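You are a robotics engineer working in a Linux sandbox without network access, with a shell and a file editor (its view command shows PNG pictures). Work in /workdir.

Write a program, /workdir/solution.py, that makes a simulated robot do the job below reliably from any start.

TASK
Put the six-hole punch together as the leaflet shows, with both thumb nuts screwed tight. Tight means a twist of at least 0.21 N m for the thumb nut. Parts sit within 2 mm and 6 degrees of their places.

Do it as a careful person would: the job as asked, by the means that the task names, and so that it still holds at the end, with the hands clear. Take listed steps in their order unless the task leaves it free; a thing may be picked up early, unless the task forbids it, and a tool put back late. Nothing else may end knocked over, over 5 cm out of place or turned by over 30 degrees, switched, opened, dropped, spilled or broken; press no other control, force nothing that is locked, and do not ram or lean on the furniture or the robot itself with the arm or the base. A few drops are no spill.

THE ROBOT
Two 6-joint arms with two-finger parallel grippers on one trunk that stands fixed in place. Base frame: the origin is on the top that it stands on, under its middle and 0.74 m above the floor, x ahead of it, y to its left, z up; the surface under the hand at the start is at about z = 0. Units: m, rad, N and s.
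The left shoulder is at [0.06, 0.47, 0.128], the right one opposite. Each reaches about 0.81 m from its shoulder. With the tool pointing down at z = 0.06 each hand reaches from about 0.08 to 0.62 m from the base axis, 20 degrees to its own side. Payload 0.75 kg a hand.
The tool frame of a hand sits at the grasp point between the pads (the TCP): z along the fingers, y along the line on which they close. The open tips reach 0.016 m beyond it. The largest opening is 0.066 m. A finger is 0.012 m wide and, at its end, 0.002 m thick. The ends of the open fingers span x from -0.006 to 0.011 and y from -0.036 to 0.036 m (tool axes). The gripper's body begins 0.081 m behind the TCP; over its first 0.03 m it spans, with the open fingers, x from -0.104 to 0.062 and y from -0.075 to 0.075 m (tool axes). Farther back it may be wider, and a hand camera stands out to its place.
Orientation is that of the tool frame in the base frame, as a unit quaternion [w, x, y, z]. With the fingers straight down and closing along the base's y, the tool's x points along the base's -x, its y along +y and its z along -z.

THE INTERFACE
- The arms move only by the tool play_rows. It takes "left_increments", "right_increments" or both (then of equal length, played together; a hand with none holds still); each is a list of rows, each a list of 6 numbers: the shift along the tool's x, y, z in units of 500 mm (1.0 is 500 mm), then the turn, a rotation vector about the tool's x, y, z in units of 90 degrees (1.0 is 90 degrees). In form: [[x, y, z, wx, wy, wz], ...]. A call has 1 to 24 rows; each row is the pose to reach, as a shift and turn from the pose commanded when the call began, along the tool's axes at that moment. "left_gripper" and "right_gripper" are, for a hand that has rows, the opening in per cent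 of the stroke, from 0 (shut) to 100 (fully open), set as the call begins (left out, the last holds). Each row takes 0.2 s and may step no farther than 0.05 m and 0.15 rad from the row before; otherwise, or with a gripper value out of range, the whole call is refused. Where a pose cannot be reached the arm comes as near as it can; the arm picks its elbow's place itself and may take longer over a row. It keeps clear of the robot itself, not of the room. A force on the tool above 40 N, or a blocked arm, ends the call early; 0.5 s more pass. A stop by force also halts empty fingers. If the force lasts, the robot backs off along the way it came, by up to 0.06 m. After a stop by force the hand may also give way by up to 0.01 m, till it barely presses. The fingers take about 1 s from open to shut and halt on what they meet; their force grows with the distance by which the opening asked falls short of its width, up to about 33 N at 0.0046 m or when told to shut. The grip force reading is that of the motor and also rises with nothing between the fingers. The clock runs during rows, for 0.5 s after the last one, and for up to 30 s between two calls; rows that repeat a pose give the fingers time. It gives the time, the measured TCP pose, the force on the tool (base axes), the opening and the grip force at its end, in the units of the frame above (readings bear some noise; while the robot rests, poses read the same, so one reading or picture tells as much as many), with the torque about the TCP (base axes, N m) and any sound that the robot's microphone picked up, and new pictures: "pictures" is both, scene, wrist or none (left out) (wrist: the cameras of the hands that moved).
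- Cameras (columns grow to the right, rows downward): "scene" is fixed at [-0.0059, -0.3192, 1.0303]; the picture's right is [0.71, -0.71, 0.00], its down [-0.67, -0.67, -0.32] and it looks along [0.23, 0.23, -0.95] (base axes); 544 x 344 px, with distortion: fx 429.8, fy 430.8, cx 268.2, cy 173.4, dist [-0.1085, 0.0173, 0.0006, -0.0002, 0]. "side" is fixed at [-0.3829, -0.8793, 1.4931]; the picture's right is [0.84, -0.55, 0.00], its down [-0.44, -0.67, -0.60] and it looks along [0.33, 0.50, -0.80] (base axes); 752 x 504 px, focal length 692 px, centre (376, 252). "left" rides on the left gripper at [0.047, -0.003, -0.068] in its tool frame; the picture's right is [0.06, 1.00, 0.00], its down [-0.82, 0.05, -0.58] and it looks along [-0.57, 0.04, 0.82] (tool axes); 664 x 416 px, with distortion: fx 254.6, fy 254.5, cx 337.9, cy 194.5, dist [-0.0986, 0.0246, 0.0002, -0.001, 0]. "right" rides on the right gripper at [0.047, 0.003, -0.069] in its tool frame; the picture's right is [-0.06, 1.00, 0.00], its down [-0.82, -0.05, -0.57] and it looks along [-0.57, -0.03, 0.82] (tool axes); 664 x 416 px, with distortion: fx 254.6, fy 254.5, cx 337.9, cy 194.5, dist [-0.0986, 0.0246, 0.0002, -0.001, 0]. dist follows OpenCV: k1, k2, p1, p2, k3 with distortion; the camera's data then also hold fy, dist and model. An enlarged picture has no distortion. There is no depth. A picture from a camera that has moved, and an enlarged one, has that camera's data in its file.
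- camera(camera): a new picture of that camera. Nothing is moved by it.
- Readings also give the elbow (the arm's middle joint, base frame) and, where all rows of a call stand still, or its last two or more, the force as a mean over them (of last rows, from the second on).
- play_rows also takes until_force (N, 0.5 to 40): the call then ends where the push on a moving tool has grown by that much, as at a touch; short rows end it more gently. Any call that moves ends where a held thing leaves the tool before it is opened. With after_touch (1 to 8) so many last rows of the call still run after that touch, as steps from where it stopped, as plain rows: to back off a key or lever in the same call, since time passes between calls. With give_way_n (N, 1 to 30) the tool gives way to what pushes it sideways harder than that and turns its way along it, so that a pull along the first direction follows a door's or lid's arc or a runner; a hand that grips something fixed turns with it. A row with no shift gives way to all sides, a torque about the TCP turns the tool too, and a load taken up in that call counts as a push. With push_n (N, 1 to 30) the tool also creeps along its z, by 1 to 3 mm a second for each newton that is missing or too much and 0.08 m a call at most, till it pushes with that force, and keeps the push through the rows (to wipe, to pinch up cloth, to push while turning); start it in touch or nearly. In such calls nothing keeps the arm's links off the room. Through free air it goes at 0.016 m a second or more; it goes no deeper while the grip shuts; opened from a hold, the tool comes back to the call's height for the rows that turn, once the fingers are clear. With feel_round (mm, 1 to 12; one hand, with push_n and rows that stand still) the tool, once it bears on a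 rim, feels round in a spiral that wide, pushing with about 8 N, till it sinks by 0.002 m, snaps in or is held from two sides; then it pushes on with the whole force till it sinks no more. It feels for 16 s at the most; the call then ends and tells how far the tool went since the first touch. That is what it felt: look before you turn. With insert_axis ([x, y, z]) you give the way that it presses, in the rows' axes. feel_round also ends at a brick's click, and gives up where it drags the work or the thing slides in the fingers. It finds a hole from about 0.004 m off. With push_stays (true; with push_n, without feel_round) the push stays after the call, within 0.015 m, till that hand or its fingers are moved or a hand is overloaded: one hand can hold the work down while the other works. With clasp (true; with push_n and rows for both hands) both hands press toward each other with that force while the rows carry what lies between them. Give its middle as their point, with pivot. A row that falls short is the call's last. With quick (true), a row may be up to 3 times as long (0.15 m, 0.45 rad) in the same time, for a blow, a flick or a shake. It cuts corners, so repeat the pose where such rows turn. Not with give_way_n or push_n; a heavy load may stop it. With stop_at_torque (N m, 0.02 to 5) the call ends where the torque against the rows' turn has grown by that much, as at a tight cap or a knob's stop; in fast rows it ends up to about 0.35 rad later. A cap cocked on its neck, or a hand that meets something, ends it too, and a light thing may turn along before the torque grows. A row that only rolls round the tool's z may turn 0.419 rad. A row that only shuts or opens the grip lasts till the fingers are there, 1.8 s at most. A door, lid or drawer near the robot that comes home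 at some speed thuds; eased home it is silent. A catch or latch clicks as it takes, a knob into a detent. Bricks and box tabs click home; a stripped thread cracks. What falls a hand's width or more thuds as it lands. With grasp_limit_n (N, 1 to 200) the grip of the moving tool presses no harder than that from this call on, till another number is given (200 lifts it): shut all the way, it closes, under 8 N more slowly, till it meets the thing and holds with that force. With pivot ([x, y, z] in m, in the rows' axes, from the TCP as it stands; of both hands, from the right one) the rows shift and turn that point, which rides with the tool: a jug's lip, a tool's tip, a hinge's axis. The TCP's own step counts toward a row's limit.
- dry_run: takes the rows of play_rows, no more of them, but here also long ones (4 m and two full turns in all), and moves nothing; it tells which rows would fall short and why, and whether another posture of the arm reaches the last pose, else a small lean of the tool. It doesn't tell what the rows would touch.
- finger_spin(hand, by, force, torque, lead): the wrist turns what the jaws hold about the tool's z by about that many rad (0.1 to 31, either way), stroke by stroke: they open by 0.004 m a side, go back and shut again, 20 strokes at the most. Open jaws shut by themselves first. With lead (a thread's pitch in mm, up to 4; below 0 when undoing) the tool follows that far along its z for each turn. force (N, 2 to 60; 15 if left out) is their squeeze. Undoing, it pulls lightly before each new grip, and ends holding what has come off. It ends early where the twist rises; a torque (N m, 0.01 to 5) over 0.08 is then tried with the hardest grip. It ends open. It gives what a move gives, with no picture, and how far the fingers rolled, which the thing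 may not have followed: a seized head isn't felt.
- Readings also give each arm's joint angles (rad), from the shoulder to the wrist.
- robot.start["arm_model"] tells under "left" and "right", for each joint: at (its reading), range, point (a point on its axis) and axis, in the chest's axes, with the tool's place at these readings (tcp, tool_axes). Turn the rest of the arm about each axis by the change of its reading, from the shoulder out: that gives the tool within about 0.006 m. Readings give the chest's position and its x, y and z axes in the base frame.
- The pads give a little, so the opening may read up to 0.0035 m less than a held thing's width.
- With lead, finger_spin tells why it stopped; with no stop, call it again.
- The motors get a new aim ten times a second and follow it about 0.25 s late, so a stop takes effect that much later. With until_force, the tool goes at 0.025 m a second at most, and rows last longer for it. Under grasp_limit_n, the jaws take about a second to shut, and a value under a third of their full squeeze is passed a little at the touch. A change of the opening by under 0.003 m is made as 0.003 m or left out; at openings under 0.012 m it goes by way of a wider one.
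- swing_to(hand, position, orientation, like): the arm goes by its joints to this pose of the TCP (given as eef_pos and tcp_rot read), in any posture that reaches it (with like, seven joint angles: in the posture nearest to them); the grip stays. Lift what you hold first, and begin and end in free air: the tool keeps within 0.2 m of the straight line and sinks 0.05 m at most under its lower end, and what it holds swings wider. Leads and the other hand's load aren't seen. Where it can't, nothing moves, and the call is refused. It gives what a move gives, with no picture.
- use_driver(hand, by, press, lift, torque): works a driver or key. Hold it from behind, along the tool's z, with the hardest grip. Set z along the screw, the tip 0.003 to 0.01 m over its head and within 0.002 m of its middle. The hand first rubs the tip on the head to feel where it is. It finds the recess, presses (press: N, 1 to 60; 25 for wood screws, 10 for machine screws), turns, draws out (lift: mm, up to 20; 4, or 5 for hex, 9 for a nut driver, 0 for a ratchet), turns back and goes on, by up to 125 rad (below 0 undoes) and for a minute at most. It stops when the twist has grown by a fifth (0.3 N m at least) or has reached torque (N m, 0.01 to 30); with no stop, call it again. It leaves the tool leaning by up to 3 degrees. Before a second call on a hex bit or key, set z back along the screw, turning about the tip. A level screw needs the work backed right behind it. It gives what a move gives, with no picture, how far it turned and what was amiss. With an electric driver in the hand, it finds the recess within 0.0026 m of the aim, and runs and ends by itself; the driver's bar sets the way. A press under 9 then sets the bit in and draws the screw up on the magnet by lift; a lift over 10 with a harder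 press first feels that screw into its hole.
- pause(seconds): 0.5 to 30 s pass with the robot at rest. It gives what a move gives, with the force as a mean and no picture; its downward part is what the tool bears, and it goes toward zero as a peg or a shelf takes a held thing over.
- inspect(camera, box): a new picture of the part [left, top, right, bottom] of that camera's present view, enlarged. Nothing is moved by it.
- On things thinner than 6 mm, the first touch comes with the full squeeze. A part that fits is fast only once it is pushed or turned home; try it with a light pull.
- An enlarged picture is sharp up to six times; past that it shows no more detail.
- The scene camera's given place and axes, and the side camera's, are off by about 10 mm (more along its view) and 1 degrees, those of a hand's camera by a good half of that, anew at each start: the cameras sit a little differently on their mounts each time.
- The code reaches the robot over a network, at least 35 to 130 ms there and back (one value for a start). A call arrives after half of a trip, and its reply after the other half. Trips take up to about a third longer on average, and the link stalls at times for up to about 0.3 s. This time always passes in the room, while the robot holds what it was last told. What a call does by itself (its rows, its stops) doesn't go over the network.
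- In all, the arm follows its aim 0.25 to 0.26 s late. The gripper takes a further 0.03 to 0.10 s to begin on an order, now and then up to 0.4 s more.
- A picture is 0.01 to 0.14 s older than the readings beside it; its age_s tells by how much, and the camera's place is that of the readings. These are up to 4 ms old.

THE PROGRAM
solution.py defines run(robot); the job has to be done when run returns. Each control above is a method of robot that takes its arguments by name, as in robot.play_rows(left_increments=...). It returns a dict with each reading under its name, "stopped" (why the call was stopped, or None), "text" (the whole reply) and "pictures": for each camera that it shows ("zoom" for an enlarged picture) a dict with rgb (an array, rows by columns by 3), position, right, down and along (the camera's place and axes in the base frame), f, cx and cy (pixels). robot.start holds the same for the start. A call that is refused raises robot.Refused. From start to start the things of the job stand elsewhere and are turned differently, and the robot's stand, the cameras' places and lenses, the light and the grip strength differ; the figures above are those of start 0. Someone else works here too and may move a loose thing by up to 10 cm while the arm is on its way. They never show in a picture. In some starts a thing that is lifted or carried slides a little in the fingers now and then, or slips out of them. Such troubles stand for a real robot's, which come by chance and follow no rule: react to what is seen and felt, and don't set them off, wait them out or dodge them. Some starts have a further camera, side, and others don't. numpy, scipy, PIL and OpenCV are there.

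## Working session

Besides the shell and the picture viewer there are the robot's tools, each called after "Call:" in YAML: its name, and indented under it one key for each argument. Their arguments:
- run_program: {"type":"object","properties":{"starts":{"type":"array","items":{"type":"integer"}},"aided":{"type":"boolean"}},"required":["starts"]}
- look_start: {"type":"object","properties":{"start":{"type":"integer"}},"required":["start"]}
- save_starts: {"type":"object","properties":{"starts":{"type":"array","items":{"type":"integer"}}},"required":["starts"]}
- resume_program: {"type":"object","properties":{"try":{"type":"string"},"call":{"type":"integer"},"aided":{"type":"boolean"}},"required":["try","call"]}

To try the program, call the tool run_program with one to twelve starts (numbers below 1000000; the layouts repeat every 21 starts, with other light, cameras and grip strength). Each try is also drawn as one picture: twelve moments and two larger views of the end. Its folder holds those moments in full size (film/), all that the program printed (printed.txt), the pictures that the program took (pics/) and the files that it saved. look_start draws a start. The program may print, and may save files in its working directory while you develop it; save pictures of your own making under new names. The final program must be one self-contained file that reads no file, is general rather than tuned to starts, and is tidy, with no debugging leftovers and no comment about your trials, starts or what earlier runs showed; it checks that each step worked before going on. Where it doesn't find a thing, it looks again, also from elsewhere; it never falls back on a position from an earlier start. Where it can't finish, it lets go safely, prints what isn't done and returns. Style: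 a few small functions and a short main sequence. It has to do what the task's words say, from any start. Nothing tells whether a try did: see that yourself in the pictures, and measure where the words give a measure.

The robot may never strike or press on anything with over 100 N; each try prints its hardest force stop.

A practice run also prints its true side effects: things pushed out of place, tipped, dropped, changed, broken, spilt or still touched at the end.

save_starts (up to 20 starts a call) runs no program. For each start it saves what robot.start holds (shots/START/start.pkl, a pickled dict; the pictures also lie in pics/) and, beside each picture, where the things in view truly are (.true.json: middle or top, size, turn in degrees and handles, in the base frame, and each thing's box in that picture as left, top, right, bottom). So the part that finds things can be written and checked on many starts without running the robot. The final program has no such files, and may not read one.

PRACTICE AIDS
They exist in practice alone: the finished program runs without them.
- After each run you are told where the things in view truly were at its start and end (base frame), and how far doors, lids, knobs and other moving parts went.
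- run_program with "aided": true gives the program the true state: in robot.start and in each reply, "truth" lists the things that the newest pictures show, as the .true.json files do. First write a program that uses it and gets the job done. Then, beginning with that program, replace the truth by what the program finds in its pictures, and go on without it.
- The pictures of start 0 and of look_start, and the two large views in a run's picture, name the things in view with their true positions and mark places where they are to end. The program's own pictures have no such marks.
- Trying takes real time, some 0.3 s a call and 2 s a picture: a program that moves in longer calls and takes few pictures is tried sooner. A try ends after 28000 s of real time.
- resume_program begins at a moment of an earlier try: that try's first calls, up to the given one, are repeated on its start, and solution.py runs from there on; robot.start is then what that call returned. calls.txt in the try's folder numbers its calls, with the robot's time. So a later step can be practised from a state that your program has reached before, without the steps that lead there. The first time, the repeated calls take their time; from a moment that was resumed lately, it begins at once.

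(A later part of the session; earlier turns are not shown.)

```bash
cd /workdir; cat src/h_bench.py
```

```text
# ---------------------------------------------------------------- the bench and what is on it

# Tool poses of the left arm, mirrored for the right one: x, y, z, yaw, pitch and roll, the last three in degrees.
PARKED = (300, 380, 250, 30, 0, 0)
SURVEY_VIEWS = [(290, 360, 270, 90, 25, 0), (220, 170, 270, 90, 25, 0), (210, 130, 250, 90, 0, 0), (110, 200, 270, 0, 25, 0),
                (370, 200, 250, 0, -15, 0), (330, 190, 250, 0, 0, 0), (280, 130, 270, 0, 25, 0)]
CALIBRATION_VIEWS = [(230, 40, 160, 0, 10, 0), (300, 80, 160, -50, 20, 0), (250, 20, 150, -90, 0, 10), (200, 60, 140, -30, -15, -15),
                     (300, 70, 140, 20, 5, 15), (270, 110, 150, 60, 0, -10), (250, 60, 140, 100, -10, 0), (270, 80, 160, 150, 5, -15)]
HALVES, FINGERTIPS = ((0, 0, 350, 219), (314, 0, 664, 219)), (182, 70, 494, 265)
COUNTS = {DIE: 1, GUIDE: 1, PRESS: 1, COLLAR: 2, NUT: 2, SPRING: 6, PIN: 6}
SURE = .6


def view_pose(arm, view, variation=0):
    """The tool pose of a view; with variation, one near it if that is in reach."""
    x, y, z, yaw, pitch, roll = view + variation * RANDOM.uniform(-1, 1, 6) * [25, 25, 0, 20, 4, 4]
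    T = downward((x, y * arm.sign, z), *np.radians([-yaw * arm.sign, pitch, -roll * arm.sign]))
    return view_pose(arm, view) if variation and not allowed(arm.joints(T)) else T


def vacant(point, solids, things):
    return all(s.distance(point) > 0 for s in solids) and all(norm((point - t.middle)[:2]) > 11 for t in things)


class Bench:
    """The arms, and the things as they were last seen."""

    def __init__(self, robot):
        self.arms = [Arm(robot, "left"), Arm(robot, "right")]
        self.things, self.focus, self.hints = [], 0 * Z, []

    def all(self, kind, fitted=None):
        return [t for t in self.things if t.kind is kind and fitted in (None, t.fitted)]

    def solids(self, *without):
        return ROBOT_BODY + [solid for thing in self.things if thing not in without for solid in thing.solids()]

    def surface(self, grid):
        """Lifts points of the table onto the boards, the foot and the bars."""
        for solid in (s for t in self.things if t.kind is not LEAFLET for s in t.solids() if not s.radius):
            top = solid.frame[2, 3] + solid.half[2]
            grid[(solid.distance(grid * [1, 1, 0] + Z * solid.frame[2, 3]) < 0) & (grid[..., 2] < top), 2] = top
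        return grid

    def on_surfaces(self, T):
        """T, set on each of the surfaces that are near it."""
        heights = self.surface(arc(T[:3, 3] * [1, 1, 0], 8, ANY, 8)[:, :3])[:, 2]
        return [shift(z=z - T[2, 3]) @ T for z in np.unique(heights)]

    def travel(self, arm, T, held=None, opening=None):
        """Takes the tool to a pose by a clear way, with the other arm parked."""
        self.park(self.other(arm))
        arm.parked = False
        self.move(arm, T, held, opening)

    def other(self, arm):
        return self.arms[arm is self.arms[0]]

    def park(self, arm):
        if not arm.parked:
            self.move(arm, view_pose(arm, PARKED))
        arm.parked = True

    def move(self, arm, T, held=None, opening=None):
        goal, balls = arm.joints(T), gripper_balls(max(arm.opening, opening or 0))
        if not np.isfinite(goal).all():
            raise Setback("a pose is out of reach")
        if held:
            points = apply(inv(arm.tool(arm.q)), held.corners())
            balls = np.vstack([balls, np.c_[points, np.zeros(len(points))]])
        other = self.other(arm)
        hand = cylinder(120, 20, 400).moved(shift(*other.tool(other.q)[:3, 3]))
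        waypoints = route(arm, goal, balls, self.solids(held) + [hand])
        grip = held and inv(arm.tool(arm.q)) @ held.pose
        arm.follow([q for last, q in zip([arm.q, *waypoints], waypoints) if q is goal or abs(q - last).max() > .01], opening=opening)
        arm.catch_up()
        if held:
            held.pose = arm.tool(arm.q) @ grip

    def survey(self, arm, variation):
        pictures = []
        for view in SURVEY_VIEWS:
            self.travel(arm, view_pose(arm, view, variation), opening=66)
            pictures += [arm.zoom(half) for half in HALVES]
        return pictures

    def close_views(self, place):
        """Pictures of a place from close by, from sides that are picked anew each time."""
        balls, solids, pictures = gripper_balls(66) + [0, 0, 0, 25], self.solids(), []
        views = [(arm, downward(place, yaw, pitch) @ shift(84, 0, -125)) for arm in self.arms
                 for yaw, pitch in RANDOM.uniform((0, -.3), (2 * np.pi, .4), (24, 2))]
        views = sorted(((merit(*view, 0, balls, solids), *view) for view in views), key=lambda view: -view[0])
        for _, arm, T in sorted((view for view in views[:12:4] if view[0] > -6), key=lambda view: view[1].parked):
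            self.travel(arm, T, opening=66)
            pictures.append(arm.look(cylinder(70, 0, 20).moved(shift(*place)).corners()))
        return pictures

    def start(self, variation):
        """Looks the bench over, calibrates both arms on the foot and the bars, and finds the parts."""
        for arm in self.arms:
            arm.errors = np.zeros(18)
            arm.swing(arm.joints(view_pose(arm, PARKED)))
            arm.parked = True
        wide, close, fingers = [], [], []
        for arm in self.arms:
            for view, opening in zip(SURVEY_VIEWS, (24, 45, 62)):
                self.travel(arm, view_pose(arm, view), opening=opening)
                fingers.append(arm.zoom(FINGERTIPS))
            wide += self.survey(arm, variation)
            arm.wood = wood_colour([picture for picture in wide if picture.arm is arm])
            for view in CALIBRATION_VIEWS:
                self.travel(arm, view_pose(arm, view, variation))
                close.append(arm.look())
        self.calibrate(fingers, close, wide)
        self.find_parts(wide)

    def look_again(self):
        """Finds the foot, the boards and all loose parts anew, with a close look at where the last trouble was."""
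        pictures = self.close_views(self.focus * [1, 1, 0] + 20 * Z)
        for arm in sorted(self.arms, key=lambda arm: arm.parked):
            pictures += self.survey(arm, variation=1)
        foot = self.things[0].pose
        fits = [identify(pictures, FOOT, T) for T in [foot, *candidates(pictures, FOOT, table_grid(4), 2)]]
        found = max(fits, key=lambda f: f.quality).pose
        self.shift_punch(found @ turn(Z, np.pi * (found[:3, 0] @ foot[:3, 0] < 0)) @ inv(foot))
        for thing in self.all(PIN, fitted=True) or self.all(SPRING, fitted=True):
            thing.quality = identify(pictures, thing.kind, thing.pose).quality
            thing.fitted = thing.quality > .25
        self.things = [thing for thing in self.things if thing.fitted or thing.kind is LEAFLET]
        for kind in (PIN_BLOCK, PEG_BOARD):
            self.find(pictures, kind, 1)
        self.find_parts(pictures)

    def shift_punch(self, change):
        """Moves what is put together so far by the part of this change that lies in the table's plane."""
        foot = self.things[0].pose
        change = foot @ twist(untwist(inv(foot) @ change @ foot) * [1, 1, 0, 0, 0, 1]) @ inv(foot)
        for thing in self.things:
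            if thing.fitted:
                thing.pose = change @ thing.pose

    def calibrate(self, fingers, close, wide):
        guesses = candidates(close, FOOT, table_grid(4), 1)
        if not guesses:
            raise Setback("the foot is not to be seen")
        calibration = Calibration(self.arms, guesses)
        for picture in fingers:
            calibration.sight(picture, lambda eye: finger_edges(picture.opening))
            calibration.adjust()
        for picture in close:
            calibration.sight(picture, FOOT.edges, 0)
            calibration.adjust()
        if min(sum(s[0].arm is arm and s[1] == 0 for s in calibration.sightings) for arm in self.arms) < 3:
            raise Setback("the foot does not show clearly")
        self.things = [Thing(FOOT, calibration.poses[0], fitted=True)]
        for kind in (PIN_BLOCK, PEG_BOARD, LEAFLET, GUIDE, DIE, PRESS):
            self.find(wide + close, kind, 1)
        marks = [thing for thing in self.things if thing.kind in (FOOT, DIE, GUIDE, PRESS, PIN_BLOCK)]
        calibration.poses = [thing.pose for thing in marks]
        calibration.adjust()
        calibration.sightings = [s for s in calibration.sightings if s[1] is None]
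        for (k, thing), picture in product(enumerate(marks), close + wide):
            edges = Edges(picture, thing.kind.edges, thing.pose, picture.mask(picture.fingers()))
            if len(edges.uv) > .7 * edges.hidden:
                calibration.sight(picture, thing.kind.edges, k)
        calibration.adjust()
        for thing, T in zip(marks, calibration.poses):
            thing.pose = T

    def find(self, pictures, kind, count):
        """Adds the likeliest things of a kind that the pictures show where nothing else is known to be."""
        known = self.solids()
        hinted, found = [identify(pictures, kind, self.things[0].pose @ hint.pose) for hint in self.hints if hint.kind is kind], []
        for thing in (Thing(kind, f.pose, f.quality) for f in sorted(hinted, key=lambda f: -f.quality) if f.quality > .45):
            found += [thing] * vacant(thing.middle, [], found)
        grid = self.surface(table_grid(1.5)) if kind.round else table_grid(4)
        for lying in (False, True) if kind in (SPRING, PIN) else (False,):
            for T in candidates(pictures, kind, grid, count + (12 if kind.round else 4), lying):
                sure = [thing for thing in found if thing.quality > SURE]
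                if len(sure) < count and vacant(T[:3, 3] + Z * (8 if lying else kind.spot[2] - 2), known, sure):
                    result = max(((identify_lying if lying else identify)(pictures, kind, S)
                                  for S in (self.on_surfaces(T) if kind.round else [T])), key=lambda f: f.quality)
                    thing = Thing(kind, result.pose, result.quality)
                    better = [other for other in found if other.quality > thing.quality]
                    if thing.quality > .35 and thing.pose[2, 3] > -5 and vacant(thing.middle, known, better):
                        found = [other for other in found if vacant(other.middle, [], [thing])] + [thing]
        self.things += sorted(found, key=lambda thing: -thing.quality)[:count]

    def find_parts(self, pictures):
        """Finds the parts that aren't known, and again after a closer look at the doubtful ones."""
        known = list(self.things)
        for again in (False, True):
            doubtful = [thing for thing in self.things if thing not in known and thing.quality < SURE]
            for thing in doubtful:
                pictures = pictures + self.close_views(thing.middle)
            self.things = [thing for thing in self.things if thing not in doubtful]
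            for kind, count in COUNTS.items():
                if len(self.all(kind)) < count and (doubtful or not again):
                    self.find(pictures, kind, count - len(self.all(kind)))

    def in_front(self, picture, thing):
        """The outlines of the fingers and of the things that stand higher than this one."""
        camera, level = picture.camera(), thing.solids()[0].bounds[1][2] - 3
        return picture.fingers() + [
            apply(inv(camera), solid.corners()) for other in self.things if other is not thing and other.kind is not LEAFLET
            for solid in other.solids() if solid.bounds[1][2] > level and solid.bounds[0][2] < camera[2, 3]]

    def measure(self, picture, thing, doubt, held=None):
        """Fits a thing where it is expected; held is its pose in the tool's frame, if it is in the fingers."""
        def bare_edges(eye):
            edges = thing.kind.edges(eye)
            return edges[abs(apply(held, edges[:, :3])[:, 1]) < picture.opening / 2 + (-.3 if thing.kind.round else 9)]

        outlines = self.in_front(picture, thing)
        if thing.kind is SPRING:
            return fit_coil(picture, thing.pose, doubt, picture.mask(outlines))
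        if held is None:
            return fit([picture], thing.kind.edges, thing.pose, doubt, lambda _: outlines)
        return fit([picture], bare_edges, thing.pose, doubt, lambda _: outlines[2 * len(FINGER_PARTS):])
```

```bash
cd /workdir; cat src/i_job.py
```

```text
# ---------------------------------------------------------------- the job

@dataclass
class Step:
    """Where parts of one kind go; the heights are those of their undersides, in the base part's frame."""
    kind: Kind
    base: Kind
    places: tuple
    clear: float   # above this the part is free to move sideways
    rims: tuple    # edges on which it can catch
    seat: float


STEPS = [Step(DIE, FOOT, (0,), 58, (58, 43), 16), Step(COLLAR, FOOT, STUDS, 58, (58, 43), 22),
         Step(GUIDE, FOOT, (0,), 58, (58, 43), 30), Step(NUT, FOOT, STUDS, 58, (58,), 51),
         Step(SPRING, GUIDE, PUNCHES, 14, (14,), 11), Step(PIN, GUIDE, PUNCHES, 31, (11,), 1),
         Step(PRESS, GUIDE, (0,), 59, (59,), 41)]
HOVER = 32
MOST_SETBACKS = 7
NUT_HOME, STROKE = 44, .95
LEAST_TWIST, FULL_TWIST = .31, .38  # N m as read, of which the wrist's friction takes about .05


@dataclass
class Plan:
    arm: Arm
    pick: np.ndarray    # the part's pose, turned so that the grasp suits it
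    opening: float
    aside: float        # how far the closing fingers draw a bar out of a tight spot
    grasp: np.ndarray
    target: np.ndarray  # the pose that the part is to have


def empty_places(bench, step):
    taken = [apply(inv(base.pose), part.pose[:3, 3])[0]
             for base, part in product(bench.all(step.base), bench.all(step.kind, fitted=True))]
    return [x for x in step.places if all(abs(x - other) > 9 for other in taken)]


def seated(T, seat, tolerance):
    gap = inv(seat) @ T
    return gap[2, 3] < tolerance and norm(gap[:2, 3]) < tolerance and norm(gap[:2, 2]) < .12


def next_seats(bench, step):
    """The outermost empty places; the inner ones stay free for a leaning hand."""
    empty = empty_places(bench, step)
    return [bench.all(step.base)[0].pose @ shift(x, 0, step.seat) for x in empty
            if all(other * x <= x * x for other in empty)]


def free_spots(bench, part):
    """Roomy places on the table, well within the nearer arm's reach."""
    grid = table_grid(15, np.array([[30, -380], [400, 380]])).reshape(-1, 3)
    room = np.min([solid.distance(grid + 10 * Z) for solid in bench.solids(part)], axis=0)
    worth = np.minimum(room, 60) - abs(norm(grid - [60, 470 * np.sign(part.middle[1]), 0], axis=1) - 330) / 8
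    return [shift(*spot) for spot in RANDOM.permutation(grid[np.argsort(-worth)[:20]])[:4]]


def ranked(options, worst, chance=0):
    """The options whose first entry, with some chance added, is above the worst; the best first."""
    options = [(worth + RANDOM.uniform(0, chance), *rest) for worth, *rest in options]
    return sorted((option for option in options if option[0] > worst), key=lambda option: -option[0])


def make_plan(bench, part, targets, chance, worst):
    """The arm, grasp and target that leave the most room, here and there; with chance, one of the good ones."""
    kind, solids, width = part.kind, bench.solids(part), part.kind.grip[0]
    ways = [(width + 12, 0, 0), (width + 7, 0, 1)] + [(width + 23, aside, 5) for aside in (-8, 8) if not kind.round]
    balls = {opening: gripper_balls(opening) for opening in (width + 4, *(way[0] for way in ways))}
    body, plans = balls[width + 4][balls[width + 4][:, 2] < -30], []
    placing = np.vstack([balls[width + 4], *[SIGHT_LINE] * (kind in (SPRING, PIN))])
    for arm, pitch in product(bench.arms, np.radians(range(-30, 31, 10) if part.upright else [45, 50, 55, 60])):
        G, lean = grasp(kind, pitch), max(2 * pitch, -8 * pitch)
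        if any(np.min(solid.distance(apply(G, body[:, :3])) - body[:, 3]) < 7 for solid in kind.solids):
            continue
        picks = ranked(((merit(arm, part.pose @ S @ shift(y=aside) @ G, HOVER, balls[opening], solids) - cost, part.pose @ S, opening, aside)
                        for S in symmetries(kind, part.upright) for opening, aside, cost in ways), worst - 10, chance)
        places = ranked(((merit(arm, T @ S @ G, 45, placing, solids), T @ S)
                         for T in targets for S in symmetries(kind) if picks), worst - 10, chance)
        plans += [(here + there - lean, Plan(arm, *pick, G, target))
                  for (here, *pick), (there, target) in product(picks[:12:3 if kind.round else 1], places[:4:3])]
    for total, plan in ranked(plans, worst):
        arm = plan.arm
        bench.park(bench.other(arm))
        ends = [arm.joints(T @ plan.grasp) for T in (plan.pick @ shift(y=plan.aside), plan.target)]
        note("merit", total)  # DEV
        if arm.reaches([q for end in ends for q in (raised(arm, end, 130), end, raised(arm, end, 130))][:5]):
            return plan
    return None


def picture_of(arm, part):
    return arm.look(part.corners() if part.kind in (COLLAR, SPRING, PIN) else None)


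def see_base(bench, base, picture):
    """The pose of the foot or the guide bar as this picture has it."""
    found = bench.measure(picture, base, spread(2, 2, 1, .003, .003, .01))
    if found.quality < .4:
        raise Setback(f"the {base.kind.name} is not where it was")
    bench.shift_punch(found.pose @ inv(base.pose))
    return found.pose


class Carry:
    """One part in one hand, from where it is found to where it is let go."""

    def __init__(self, bench, part, plan):
        self.bench, self.part, self.plan = bench, part, plan
        self.arm, self.kind, self.held = plan.arm, part.kind, inv(plan.grasp)

    def holding(self):
        return -5.5 < self.arm.opening - self.kind.grip[0] < 1.8

    def check_grip(self):
        if not self.holding():
            raise Setback(f"the {self.kind.name} is not in the fingers")
        self.part.pose = self.arm.tool(self.arm.q) @ self.held

    def fetch(self, lift=HOVER):
        """Looks at the part from close by, grips it and lifts it."""
        arm, part, plan, kind = self.arm, self.part, self.plan, self.kind
        part.pose = plan.pick
        self.bench.travel(arm, shift(z=HOVER) @ part.pose @ shift(y=plan.aside) @ plan.grasp, opening=plan.opening)
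        pinch = apply(part.pose, Z * kind.grip[1])
        above = pinch[2] - (kind.grip[1] if part.upright else kind.grip[0] / 2) - self.bench.surface(pinch * [[1, 1, 0]])[0, 2]
        resting = (kind is SPRING or not part.upright) and abs(above) < 3.5  # one picture shows their height poorly
        part.pose = shift(z=-above * resting) @ part.pose
        if not kind.round:
            doubt = spread(3, 3, 1.5, .002, .01, .01)
        elif part.upright:
            doubt = spread(3, 3, .2 if resting else 1, .002, .002, .001)
        else:
            doubt = about(Z * kind.grip[1], spread(.2 if resting else 1, 3, 3, .15, .02, .001))
        found = self.bench.measure(picture_of(arm, part), part, doubt)
        if found.quality < .45:
            raise Setback(f"the {kind.name} is not where it was")
        part.pose = plan.pick = found.pose @ shift(y=plan.aside)
        T = part.pose @ plan.grasp
        arm.glide(shift(z=14) @ T, 12)
        arm.glide(T)
        arm.settle(T, (.8, .8, 1, .015, .015, .015))
        arm.grip(0)
        self.held = inv(arm.tool(arm.q)) @ part.pose
        self.held[1, 3] -= apply(self.held, Z * kind.grip[1])[1]
        self.check_grip()
        arm.rise(lift)
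        self.check_grip()

    def see_part(self, picture):
        """Measures how the part sits in the fingers, and searches more widely if it seems to have slid."""
        self.check_grip()
        pinch = Z * self.kind.grip[1]

        def measured(along, down, lean):
            doubt = about(pinch, spread(along, .3, down, .005, lean, .0003 if self.kind.round else .01))
            return self.bench.measure(picture, self.part, doubt, self.held)

        if self.kind is SPRING:  # its distance doesn't show well, so it has either kept its height or slid straight down
            found = measured(1.5, .15, .1)
            if abs(apply(inv(self.part.pose) @ found.pose, pinch)[0]) > 1.3:
                found = measured(.2, 4, .1)
        else:
            found = measured(1.5, 1.5, .03)
            if found.quality < SURE:
                wider = measured(3, 4, .1)
                found = wider if wider.quality > found.quality + .12 else found
        if found.quality > .3:
            self.part.pose, self.held = found.pose, inv(self.arm.tool(self.arm.q)) @ found.pose

    def set_down(self, place):
        """Stands the part on the bench in this pose."""
        arm = self.arm
        self.bench.travel(arm, shift(z=HOVER) @ place @ inv(self.held), held=self.part)
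        self.see_part(picture_of(arm, self.part))
        T = place @ inv(self.held)
        arm.glide(shift(z=9) @ T)
        arm.settle(T, (.6, .6, 1, .02, .02, .02), self.held[:3, 3], hovering=True)
        arm.glide(shift(z=-.5) @ T, 3)
        self.check_grip()
        self.let_go()

    def let_go(self):
        self.arm.grip(self.kind.grip[0] + 5)
        self.arm.rise(HOVER)

    def give_up(self):
        """Puts a part that is still held back where it came from, and draws the hand clear."""
        try:
            if self.holding():
                self.arm.rise(max(0, 50 - self.part.pose[2, 3]) + 25)
                self.check_grip()
                self.set_down(self.plan.pick)
        finally:
            self.bench.focus = self.arm.tool(self.arm.q)[:3, 3]
            self.let_go()


class Fitting(Carry):
    """Takes a part to its seat in the punch."""

    def __init__(self, bench, part, plan, step):
        super().__init__(bench, part, plan)
        self.step, self.base = step, bench.all(step.base)[0]
        self.frame = self.base.pose
        self.seat = inv(self.frame) @ plan.target

    def tool_at(self, height, aside=(0, 0)):
        return self.frame @ shift(*aside, height - self.step.seat) @ self.seat @ inv(self.held)

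    def viewpoint(self):
        """A tool pose near the seat from which the base part shows best; the hand would hide the narrow guide bar."""
        if self.base.kind is FOOT:
            return self.tool_at(self.step.clear + 14)
        arm, picture, balls, solids = self.arm, copy(self.arm.lens), gripper_balls(self.arm.opening), self.bench.solids(self.part)

        def doubt(T):
            if merit(arm, T, 0, balls, solids) < -2:
                return np.inf
            picture.q, picture.opening, self.part.pose = arm.joints(T), arm.opening, T @ self.held
            slope = Edges(picture, GUIDE.edges, self.frame, picture.mask(self.bench.in_front(picture, self.base))).slope
            return np.trace(about(-self.seat[:3, 3], inv(slope.T @ slope + inv(spread(2, 2, 1, .003, .003, .01))))[:2, :2])

        height = max(self.step.clear, 31) + 12
        T = min((self.tool_at(height, aside) for aside in product((0, -30, 30), (-36, 36))), key=doubt)
        self.check_grip()
        return T

    def aim(self, aside):
        """Measures the part and its seat in one place, hovers over the seat and dips by the shoulder alone."""
        arm, rim = self.arm, self.step.rims[0]
        self.bench.travel(arm, self.viewpoint(), held=self.part)
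        self.check_grip()
        whole = arm.look()
        self.see_part(picture_of(arm, self.part) if self.kind in (COLLAR, SPRING, PIN) else whole)
        self.frame = see_base(self.bench, self.base, whole) @ shift(*aside)
        if self.base.kind is GUIDE:
            self.bench.travel(arm, self.tool_at(max(self.step.clear, 31) + 8), held=self.part)
        arm.glide(self.tool_at(rim + 4))
        tolerances = (.35, .35, 1, .02, .02, .05) if self.kind.round else (.4, .4, 1, .008, .008, .0025)
        arm.settle(self.tool_at(rim - 1), tolerances, self.held[:3, 3], hovering=True)
        for _ in range(2):
            above = (inv(self.frame) @ arm.tool(arm.q) @ self.held)[2, 3] - rim
            if above > -2.3:
                arm.follow([arm.dipped(above + 4)], step=3)

    def height(self):
        """That of the part's underside, at the higher end of a bar."""
        self.check_grip()
        if self.kind not in (COLLAR, NUT, PIN):
            self.see_part(picture_of(self.arm, self.part))
        T = inv(self.frame) @ self.part.pose
        note("  at", xyy(inv(self.seat) @ T) + [0, 0, self.step.seat, 0, 0, 0], self.arm.robot.last[self.arm.side + "_wrist_force"])  # DEV
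        return T[2, 3] + abs(T[2, 0]) * (self.kind.spot[0] / 2 - 15) * (not self.kind.round)

    def work_past(self, rim):
        """Sways the part down past a rim, wider each time; a little way only, as a bar that catches at one end would wedge."""
        for depth, swing in ((4, .011),) if self.kind is SPRING else ((2.7, .013), (3.5, .016), (4.5, .022), (6, .028)):
            height = self.height()
            if height < rim - 1.7:
                return True
            if height < rim + 1.5:
                self.arm.glide(self.tool_at(rim + 1), 4)
            self.arm.sway(self.arm.joints(self.tool_at(rim - depth)), swing * np.array([1, 1, .7 * (not self.kind.round)]))
        return self.height() < rim - 1.7

    def lower(self):
        arm, step = self.arm, self.step
        for rim in step.rims:
            if rim < step.rims[0]:
                arm.glide(self.tool_at(rim + (-3.5 if self.kind.round else 4.5)), 4)
            if not self.work_past(rim):
                return False
        if step.seat > step.rims[-1] - 4:
            return True
        arm.glide(self.tool_at(step.seat - .5), 4)
        return self.work_past(step.seat + 4)

    def insert(self):
        """Aims at the seat, and if the part doesn't go in, a little to each side of it."""
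        for aside in ((0, 0), (0, 0), (.7, 0), (-.7, 0), (0, .7), (0, -.7)):
            self.aim(aside)
            if self.lower():
                return
            self.arm.glide(self.tool_at(self.step.clear + 8), 5)
            self.check_grip()
        raise Setback(f"the {self.kind.name} does not go in")

    def release(self):
        """Lets go and checks that the part sits in its place; steel on steel shows only a part of its outline."""
        part = self.part
        self.let_go()
        part.pose = self.frame @ self.seat
        found = self.bench.measure(picture_of(self.arm, part), part, spread(1, 1, 1.5, .05, .05, .005))
        if found.quality < (.55 if self.kind is SPRING else .28) or not seated(found.pose, part.pose, 3):
            raise Setback(f"the {self.kind.name} has not stayed in its place")
        part.pose, part.fitted = self.base.pose @ self.seat, True


def fit_part(bench, step, chance):
    """Fits one more part of a step's kind, or stands it up if it lies so that it can't be fitted at once."""
    loose = bench.all(step.kind, fitted=False)
    if not loose:
        raise Setback(f"no {step.kind.name} is to be seen")
    punch = [solid for thing in bench.things if thing.fitted for solid in thing.solids()]
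    part = min(loose, key=lambda p: (min(s.distance(p.middle) for s in punch) > 20, p.quality < .5, p.upright))
    bench.focus = part.middle
    direct = (part.upright or part.kind is PIN) and make_plan(bench, part, next_seats(bench, step), chance, -20 if part.upright else -6)
    plan = direct or not part.upright and make_plan(bench, part, free_spots(bench, part), chance, -20)
    if not plan:
        raise Setback(f"no hand can take the {part.kind.name} where it is")
    carry = Fitting(bench, part, plan, step) if direct else Carry(bench, part, plan)
    try:
        carry.fetch(max(HOVER, step.clear + 8 - step.seat))
        if direct:
            carry.insert()
            carry.release()
        else:
            carry.set_down(plan.target)
    except TROUBLES:
        carry.give_up()
        raise


def run_down(arm, strokes, way=1):
    """Turns a nut stroke by stroke with a light grip; tells whether it has come to a stop."""
    middle, options = arm.command[5], dict(grasp_limit_n=12, stop_at_torque=.1) if way > 0 else {}
    for _ in range(strokes):
        arm.roll(middle - way * STROKE, NUT.grip[0] + 6)
        stopped = arm.roll(middle + way * STROKE, 0, 80, **options)
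        note("  stroke", stopped, arm.q[5] - middle, arm.opening, arm.moment) if stopped else 0  # DEV
        if stopped:
            break
    arm.roll(middle, NUT.grip[0] + 6, grasp_limit_n=200)
    return stopped


def twist_home(arm):
    """Turns a nut on in small steps with the hardest grip, till the pads slip; tells the twist that it has borne."""
    middle = arm.command[5]
    arm.roll(middle - STROKE / 2)
    arm.grip(0)
    twists, borne, opening = [0], 0, arm.opening
    while borne < FULL_TWIST and arm.command[5] < middle + STROKE and arm.opening > opening - 1.3:
        arm.roll(arm.command[5] + .04)
        twists.append(arm.moment)
        borne = np.mean(sorted(twists)[-2:])
        note("  twist %.3f %.3f" % (arm.command[5] - middle, arm.q[5] - arm.command[5]), arm.moment, arm.opening)  # DEV
        if borne > LEAST_TWIST and arm.moment < borne - .03:
            break
    arm.roll(arm.command[5] - .03)
    arm.roll(middle, NUT.grip[0] + 6)
    return borne


def tighten(bench, nut):
    """Screws a nut that sits on its stud down, with the hand upright and the fingers clear of the guide bar's post."""
    foot, G, balls, solids = bench.things[0], grasp(NUT, 0), gripper_balls(36), bench.solids(nut)
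    seats = [shift(*apply(inv(foot.pose), nut.pose[:3, 3])) @ S for S in symmetries(FOOT)]
    arm, seat = max(product(bench.arms, seats), key=lambda option: min(
        merit(option[0], foot.pose @ option[1] @ turn(Z, yaw) @ G, HOVER, balls, solids) for yaw in (-1, 0, 1)))
    bench.focus, borne = nut.middle, 0
    bench.travel(arm, shift(z=15) @ foot.pose @ seat @ G, opening=NUT.grip[0] + 8)
    try:
        for _ in range(12):
            picture = arm.look()
            frame = see_base(bench, foot, picture)
            nut.pose = frame @ seat
            found = bench.measure(picture, nut, spread(.6, .6, 2, .005, .005, .001))
            note("nut", xyy(inv(frame) @ found.pose))  # DEV
            nut.fitted = found.quality > .4
            if not nut.fitted:
                raise Setback("a thumb nut is not on its stud")
            seat[2, 3] = (inv(frame) @ found.pose)[2, 3]
            nut.pose, nut.tight = foot.pose @ seat, borne > LEAST_TWIST and seat[2, 3] < NUT_HOME + 1.8
            if nut.tight:
                return
            T = frame @ seat @ shift(z=-.5) @ G
            arm.glide(T)
            arm.settle(T, (.4, .4, 1, .01, .01, .05), 0 * Z)
            stopped, low = run_down(arm, 6), seat[2, 3] < NUT_HOME + 4
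            borne = twist_home(arm) if stopped and low else 0
            if stopped and not low:
                run_down(arm, 3, way=-1)
        raise Setback("a thumb nut does not come tight")
    finally:
        arm.grip(NUT.grip[0] + 8, grasp_limit_n=200)
        arm.rise(HOVER)


def undone(bench):
    return [step for step in STEPS if empty_places(bench, step)]


def recover(bench):
    """Looks the bench over again; a part that has reached its seat after all counts as fitted."""
    step = undone(bench)[0]
    base = inv(bench.things[0].pose) @ bench.all(step.base)[0].pose
    places = [base @ shift(x) for x in empty_places(bench, step)]
    bench.hints = [Thing(step.kind, place @ shift(z=z)) for place in places for z in (step.seat, *step.rims)]
    bench.look_again()
    for part, place in product(bench.all(step.kind, fitted=False), places):
        seat = bench.things[0].pose @ place @ shift(z=step.seat)
        if part.quality > .5 and seated(part.pose, seat, 1.6):
            part.pose, part.fitted = seat, True


def advance(bench, chance):
    """Does the next thing that the leaflet asks for."""
    slack_nuts = [nut for nut in bench.all(NUT, fitted=True) if not nut.tight]
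    if slack_nuts:
        tighten(bench, slack_nuts[0])
    else:
        fit_part(bench, undone(bench)[0], chance)


def finish(bench):
    """Takes both hands away and says what is left to do."""
    for arm in bench.arms:
        try:
            bench.park(arm)
        except TROUBLES:
            arm.follow([arm.dipped(-100)])
    left = [step.kind.name for step in undone(bench)]
    left += ["tightening a thumb nut" for nut in bench.all(NUT, fitted=True) if not nut.tight]
    print("Not done: " + ", ".join(left) if left else "The punch is put together.")


def run(robot):
    bench, setbacks, lost = Bench(robot), 0, False
    while undone(bench) and setbacks < MOST_SETBACKS:
        try:
            if not bench.things:
                bench.start(variation=min(setbacks, 1))
            elif lost:
                recover(bench)
            else:
                advance(bench, chance=min(setbacks, 2))
            lost = False
        except TROUBLES as trouble:
            note("SETBACK", trouble, "" if isinstance(trouble, Setback) else traceback.format_exc())  # DEV
            print("Setback:", str(trouble)[:90])
            setbacks, lost = setbacks + 1, True
    finish(bench)
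```

```bash
cd /workdir; cat dev/wrap.py dev/off.py dev/fake.py; ls dev runs
```

```text
# ================================================================ DEV WRAPPER
import pickle, time, traceback, os, sys
np.set_printoptions(precision=2, suppress=True, linewidth=200)
CALLS, PICS, FITS = [0], [], []
def note(*a):
    with open('log.txt', 'a') as f: print('%4d' % CALLS[0], *[round(float(x), 2) if isinstance(x, float) else x for x in a], file=f)
def xyy(T): return np.r_[T[:3, 3], np.degrees(np.arctan2(T[1, 0], T[0, 0])), T[2, :2] * 1000].round(1)
def tw6(T): return (untwist(T) * [1, 1, 1, 1e3, 1e3, 1e3]).round(2)
class Spy:
    def __init__(s, robot): s.__dict__['r'] = robot; s.__dict__['last'] = None
    def __getattr__(s, k):
        v = getattr(s.r, k)
        if k in ('start', 'Refused'): return v
        def call(**a):
            CALLS[0] += 1; r = v(**a)
            if 'time' in r: s.__dict__['last'] = r
            extra = [l for l in r['text'].split('\n') if l.strip() and not l.startswith(('left', 'right', 'chest', 'time', 'stops so far')) and 'joints allow' not in l]
            if 'truth' in r:
                with open('truth.pkl', 'ab') as f: pickle.dump((CALLS[0], r['truth']), f)
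            if k == 'dry_run' and 'short' in r['text']: note('  dry', r['text'][:200])
            if k not in ('camera', 'inspect', 'dry_run') and (extra or r.get('stopped')): note('  !', k, r.get('stopped'), str(extra)[:420])
            return r
        return call
_pinit = Picture.__init__
def _pi(s, data, arm):
    _pinit(s, data, arm); s.call = CALLS[0]
Picture.__init__ = _pi
def draw(pic, model, T, hidden_by=None, im=None):
    im = pic.rgb[:, :, ::-1].copy() if im is None else im
    free = pic.mask((hidden_by or Picture.fingers)(pic)); e = Edges(pic, model, T, free)
    for c in cv2.findContours(free, cv2.RETR_LIST, cv2.CHAIN_APPROX_SIMPLE)[0]: cv2.polylines(im, [c], True, (255, 255, 0))
    if len(e.uv):
        o, f = e.offsets(pic.linear(), round(2 * np.median(e.tolerance))); o = o / e.tolerance
        for a, oo, ff in zip(e.uv, o, f): cv2.circle(im, tuple(np.rint(a * 8).astype(int)), 10, (0, 255, 0) if ff and abs(oo) < 1 else (0, 0, 255), -1, cv2.LINE_AA, 3)
    return im
KINDS = {k.name: k for k in list(globals().values()) if isinstance(k, Kind)}
def state(b): return dict(arms=[{k: v for k, v in a.__dict__.items() if k not in ('robot', 'lens')} | dict(lens_={k: v for k, v in a.lens.__dict__.items() if k not in ('arm', 'rgb')}) for a in b.arms], things=[(t.kind.name, {k: v for k, v in t.__dict__.items() if k != 'kind'}) for t in b.things], call=CALLS[0])
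def restore(b, s):
    for a, d in zip(b.arms, s['arms']): a.__dict__.update(d); a.lens.__dict__.update(d.get('lens_', {}))
    b.things = []
    for n, d in s['things']: t = Thing(KINDS[n], None); t.__dict__.update(d); b.things.append(t)
def picdata(p): return {k: v for k, v in p.__dict__.items() if k not in ('arm', 'rgb')} | dict(side=p.arm.side, png=cv2.imencode('.png', p.rgb)[1])
def wrap(owner, name):
    def deco(f):
        old = owner[name] if isinstance(owner, dict) else getattr(owner, name)
        def new(*a, **k): return f(old, *a, **k)
        owner.__setitem__(name, new) if isinstance(owner, dict) else setattr(owner, name, new)
    return deco
G = globals(); LASTFIT = []
@wrap(G, 'fit')
def _(old, pictures, model, guess, cov, hidden_by=Picture.fingers, **k):
    LASTFIT[:] = model, hidden_by
    return old(pictures, model, guess, cov, hidden_by, **k)
@wrap(Bench, 'measure')
def _(old, b, picture, thing, cov, *a, **k):
    pictures = [picture]; f = old(b, picture, thing, cov, *a, **k); n = '%04d_%s' % (pictures[0].call, thing.kind.name.split()[0])
    note('  fit', thing.kind.name, 'q', f.quality, tw6(inv(thing.pose) @ f.pose)); os.makedirs('fits', exist_ok=True)
    cv2.imwrite('fits/%s.jpg' % n, draw(pictures[0], SPRING.edges, f.pose) if thing.kind is SPRING else draw(pictures[0], LASTFIT[0], f.pose, LASTFIT[1]), [1, 93])
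    pickle.dump(dict(state=state(b), pics=[picdata(p) for p in pictures], thing=b.things.index(thing), cov=cov, k=k, held=a[0] if a else None, pose=f.pose, quality=f.quality), open('fits/%s.pkl' % n, 'wb'))
    return f
@wrap(Bench, 'calibrate')
def _(old, b, *P):
    pickle.dump(dict(state=state(b), pics=[[picdata(p) for p in l] for l in P]), open('survey.pkl', 'wb')); t = time.time(); old(b, *P)
    for a in b.arms: note('cal', a.side, a.errors * np.where(ERROR_SIGMAS < 1, 1000, 1), round(time.time() - t))
@wrap(Bench, 'find_parts')
def _(old, b, *a, **k):
    old(b, *a, **k)
    for kn in KINDS: note(' ', kn, *[str(xyy(t.pose)[:3 if t.kind.round else 4].round().astype(int)) + 'L' * bool(not t.upright) + 'F' * bool(t.fitted) + '%d' % (100 * t.quality) for t in b.things if t.kind.name == kn])
@wrap(Arm, 'settle')
def _(old, a, T, tol, point=PINCH, hovering=False):
    c = CALLS[0]; r = old(a, T, tol, point, hovering); N = a.tool(a.q)
    if hovering: N = a.tool(a.dipped(apply(N, point)[2] - apply(T, point)[2]))
    note('  settle', CALLS[0] - c, apply(N, point) - apply(T, point), tw6(N @ inv(T))[3:].round()); return r
@wrap(Arm, 'play')
def _(old, a, commands, opening=None, step=40, **k):
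    q0, c0 = a.q, a.command
    try: return old(a, commands, opening, step, **k)
    finally:
        with open('moves.pkl', 'ab') as f: pickle.dump((CALLS[0], a.side, q0, c0, [q for x, y in zip([c0, *commands], commands) for q in between(x, y, step)], a.q, a.opening, a.robot.last['time']), f)
@wrap(Arm, 'grip')
def _(old, a, o, **k):
    r = old(a, o, **k); note('  grip', o, a.opening, a.robot.last[a.side + '_gripper_force']); return r
@wrap(G, 'fit_part')
def _(old, b, step, *a):
    checkpoint(b)
    if STOP and STOP(b, step): raise SystemExit
    return old(b, step, *a)
@wrap(G, 'make_plan')
def _(old, b, part, *a):
    t = time.time(); c = CALLS[0]; p = old(b, part, *a)
    if p: note('PLAN', part.kind.name, p.arm.side, 'pick', xyy(p.pick)[:4], 'pitch', round(np.degrees(np.arcsin(-p.grasp[0, 2]))), 'to', xyy(p.target)[:4].round(), 'open', p.opening, p.aside, '%.0fs' % (time.time() - t), CALLS[0] - c)
    else: note('PLAN', part.kind.name, None)
    return p
@wrap(G, 'tighten')
def _(old, b, *a):
    checkpoint(b); note('TIGHTEN'); return old(b, *a)
def key(r): return '%.2f_%.4f_%.4f' % (r['time'], r['left_eef_pos'][0], r['right_eef_pos'][0])
def checkpoint(b):
    os.makedirs('/workdir/states', exist_ok=True); r = b.arms[0].robot.pause(seconds=.5)
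    for a in b.arms: a.read(r)
    pickle.dump(state(b), open('/workdir/states/%s.pkl' % key(r), 'wb')); pickle.dump(state(b), open('state_%04d.pkl' % CALLS[0], 'wb')); note('CHECKPOINT', r['time'])
@wrap(Bench, 'start')
def _(old, b, **k):
    r = b.arms[0].robot
    if r.start['time'] == 0: return old(b, **k)
    s = pickle.load(open('/workdir/states/%s.pkl' % key(r.start), 'rb')); restore(b, s); CALLS[0] = s['call']
@wrap(Arm, '__init__')
def _(old, a, robot, side):
    if robot.start['time'] and side not in robot.start.get('pictures', {}):
        robot.start.setdefault('pictures', {})[side] = pickle.load(open('/workdir/shots/0/start.pkl', 'rb'))['pictures'][side]
    old(a, robot, side)
@wrap(G, 'run')
def _(old, robot):
    try: old(Spy(robot))
    except SystemExit: pass
    except Exception: note(traceback.format_exc()); print(traceback.format_exc()[-300:])
    note('END')
# offline helpers; exec after solution.py (dev build)
import glob,json
def mkpic(d,b):
    p=Picture.__new__(Picture);p.__dict__.update(d);p.rgb=cv2.imdecode(d['png'],1);p.arm=b.arms[d['side']=='right'];return p
class R0:
    start=pickle.load(open('/workdir/shots/0/start.pkl','rb'))
def bench_of(s,robot=None):
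    b=Bench(robot or R0());restore(b,s);return b
def load_survey(run):
    d=pickle.load(open(f'/workdir/runs/{run}/survey.pkl','rb'));b=bench_of(d['state']);return b,[[mkpic(p,b) for p in l] for l in d['pics']]
def load_fit(f):
    d=pickle.load(open(f,'rb'));b=bench_of(d['state']);return b,[mkpic(p,b) for p in d['pics']],b.things[d['thing']],d
def detected(run):
    f=f'/workdir/runs/{run}/detected.pkl'
    if not os.path.exists(f):
        b,(fi,cl,wi)=load_survey(run);b.calibrate(fi,cl,wi);b.find_parts(wi);pickle.dump(state(b),open(f,'wb'))
    return pickle.load(open(f,'rb'))
# offline smoke test with a kinematic fake robot: fake.py run [run...]
exec(open('/workdir/solution.py').read());exec(open('/workdir/dev/off.py').read())
D='/workdir/v/fake_'+os.path.basename(sys.argv[1]);os.makedirs(D,exist_ok=True);os.chdir(D)
class Fake(R0):
    class Refused(Exception): pass
    t=1.;rows=0
    def reply(s):
        r=dict(time=s.t,stopped=None,text='',pictures={})
        for a in s.b.arms:
            q=s.q[a.side];T=a.shoulder@chain(q)[-1]
            r.update({a.side+'_'+k:v for k,v in dict(eef_pos=T[:3,3]/1000,tcp_rot=np.roll(Rotation.from_matrix(T[:3,:3]).as_quat(),1),grip_width=s.w[a.side]/1000,gripper_force=0,wrist_force=[0,0,0],moment=[0,0,s.t*.1]).items()})
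            r[a.side+'_joint angles']=np.insert(q*[-a.sign,1,1,-a.sign,1,-a.sign],2,0)
        return r
    def goto(s,side,c):
        assert np.isfinite(c).all(),'unreachable row'
        sag,fr=slack(c);fr=fr*[1,.85,1,1,1,1];s.q[side]=np.clip(s.q[side],c+sag-fr,c+sag+fr);s.c[side]=c
    def play_rows(s,**k):
        for a in s.b.arms:
            rows=k.get(a.side+'_increments')
            if rows:
                assert len(rows)<=24;T0=chain(s.c[a.side])[-1];last=np.eye(4)
                for r in rows:
                    D=twist(np.array(r)*ROW_UNITS);d=untwist(inv(last)@D);last=D
                    assert norm(d[:3])<50 and norm(d[3:])<(.419 if norm(d[:5])<1e-6 else .15)
                    s.goto(a.side,inverse_kinematics(T0@D));s.t+=.2
                g=k.get(a.side+'_gripper')
                if g is not None:
                    p=apply(a.tool(s.q[a.side]),PINCH);near=[t for t in s.b.things if t.kind.grip and norm(apply(t.pose,Z*t.kind.grip[1])-p)<9.5]
                    s.w[a.side]=max(g*.66,near[0].kind.grip[0]-1 if near else 0)
        s.t+=.5
        if 'stop_at_torque' in k:
            for n in s.b.all(NUT,True):
                n.n=getattr(n,'n',0)+1;n.low=n.n>8
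                if not n.tight and n.n>14: return s.reply()|dict(stopped='torque')
        return s.reply()
    def swing_to(s,hand,like,**k):
        a=s.b.arms[hand=='right'];s.goto(hand,np.delete(like,2)*[-a.sign,1,1,-a.sign,1,-a.sign]);s.t+=1;return s.reply()
    def pause(s,seconds): s.t+=seconds;return s.reply()
    def finger_spin(s,hand,by,lead=0,**k):
        a=s.b.arms[hand=='right'];T=a.tool(s.q[hand]);T[2,3]=max(64,T[2,3]-by/6.28*lead);s.q[hand]=a.joints(T);s.w[hand]=36;n=min(s.b.all(NUT),key=lambda n:norm(n.pose[:3,3]-T[:3,3]));n.low=1;return s.reply()|dict(stopped='torque')
    def camera(s,camera): return dict(text='',pictures={camera:R0.start['pictures'][camera]})
    def inspect(s,camera,box): return dict(text='',pictures=dict(zoom=R0.start['pictures'][camera]))
    def dry_run(s,**k): return dict(text='every row is in reach')
S=[detected(r) if not r.endswith('.pkl') else pickle.load(open(r,'rb')) for r in sys.argv[1:]]
Bench.measure=lambda b,p,t,*a,**k:Fit(t.pose@shift(z=44-t.pose[2,3]) if getattr(t,'low',0) else t.pose,np.eye(6),.9)
checkpoint=lambda b:0
for s in S:
    r=Fake();b=r.b=bench_of(s,Spy(r));r.q={a.side:a.q for a in b.arms};r.c={a.side:a.command for a in b.arms};r.w={a.side:a.opening for a in b.arms}
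    Bench.start=lambda b:0;Bench.__new__=lambda c,*a:b;init=Bench.__init__;Bench.__init__=lambda *a:None
    open('log.txt','w');t=time.time();CALLS[0]=0;run(r);Bench.__init__=init;Bench.__new__=lambda c,*a:object.__new__(c)
    L=open('log.txt').read().split('\n');print('time',round(r.t),'calls',CALLS[0],'cpu',round(time.time()-t))
    if os.environ.get('V'): print('\n'.join(l for l in L if 'PLAN' in l or 'merit' in l or 'SETB' in l))
    else: print(' '.join(l.split()[-1] for l in L if 'merit' in l))
dev:
armfit.py
base.py
cal0.pkl
cal16.pkl
cal3.pkl
cal9.pkl
det.py
e1.py
e2.py
e3.py
e4.py
e5.py
e6.py
fake.py
fing.py
fingfit.pkl
fingfit2.pkl
h.py
ld.py
mv.py
off.py
plot.py
poses11.pkl
poses14.pkl
poses18.pkl
poses35.pkl
r1.py
r2.py
res.py
s1.py
s10.py
s11.py
s12.py
s13.py
s14.py
s15.py
s16.py
s2.py
s3.py
s4.py
s5.py
s6.py
s7.py
s8.py
s9.py
scenefit.py
t1.py
t2.py
t3.py
t4.py
t5.py
t6.py
t7.py
t8.py
t9.py
tr.py
views.py
vis0.py
wrap.py

runs:
002_start3
003_start14
004_start12
004_start14
004_start17
005_start14
006_start11
006_start14
006_start18
006_start35
007_start12
007_start14
008_start0
008_start16
008_start3
008_start9
009_start0
009_start16
009_start3
009_start9
010_start0
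010_start1
010_start10
010_start2
010_start5
010_start7
011_start1
011_start2
011_start5
011_start7
012_start0
012_start1
012_start16
012_start3
012_start7
012_start9
013_start0
013_start1
013_start16
013_start2
013_start3
013_start5
013_start7
013_start9
014_start10
014_start11
014_start12
014_start13
014_start15
014_start19
014_start3
014_start4
014_start6
014_start7
014_start8
014_start9
015_start22
015_start24
015_start25
015_start29
015_start30
015_start31
015_start32
015_start33
015_start36
015_start38
015_start40
015_start56
```

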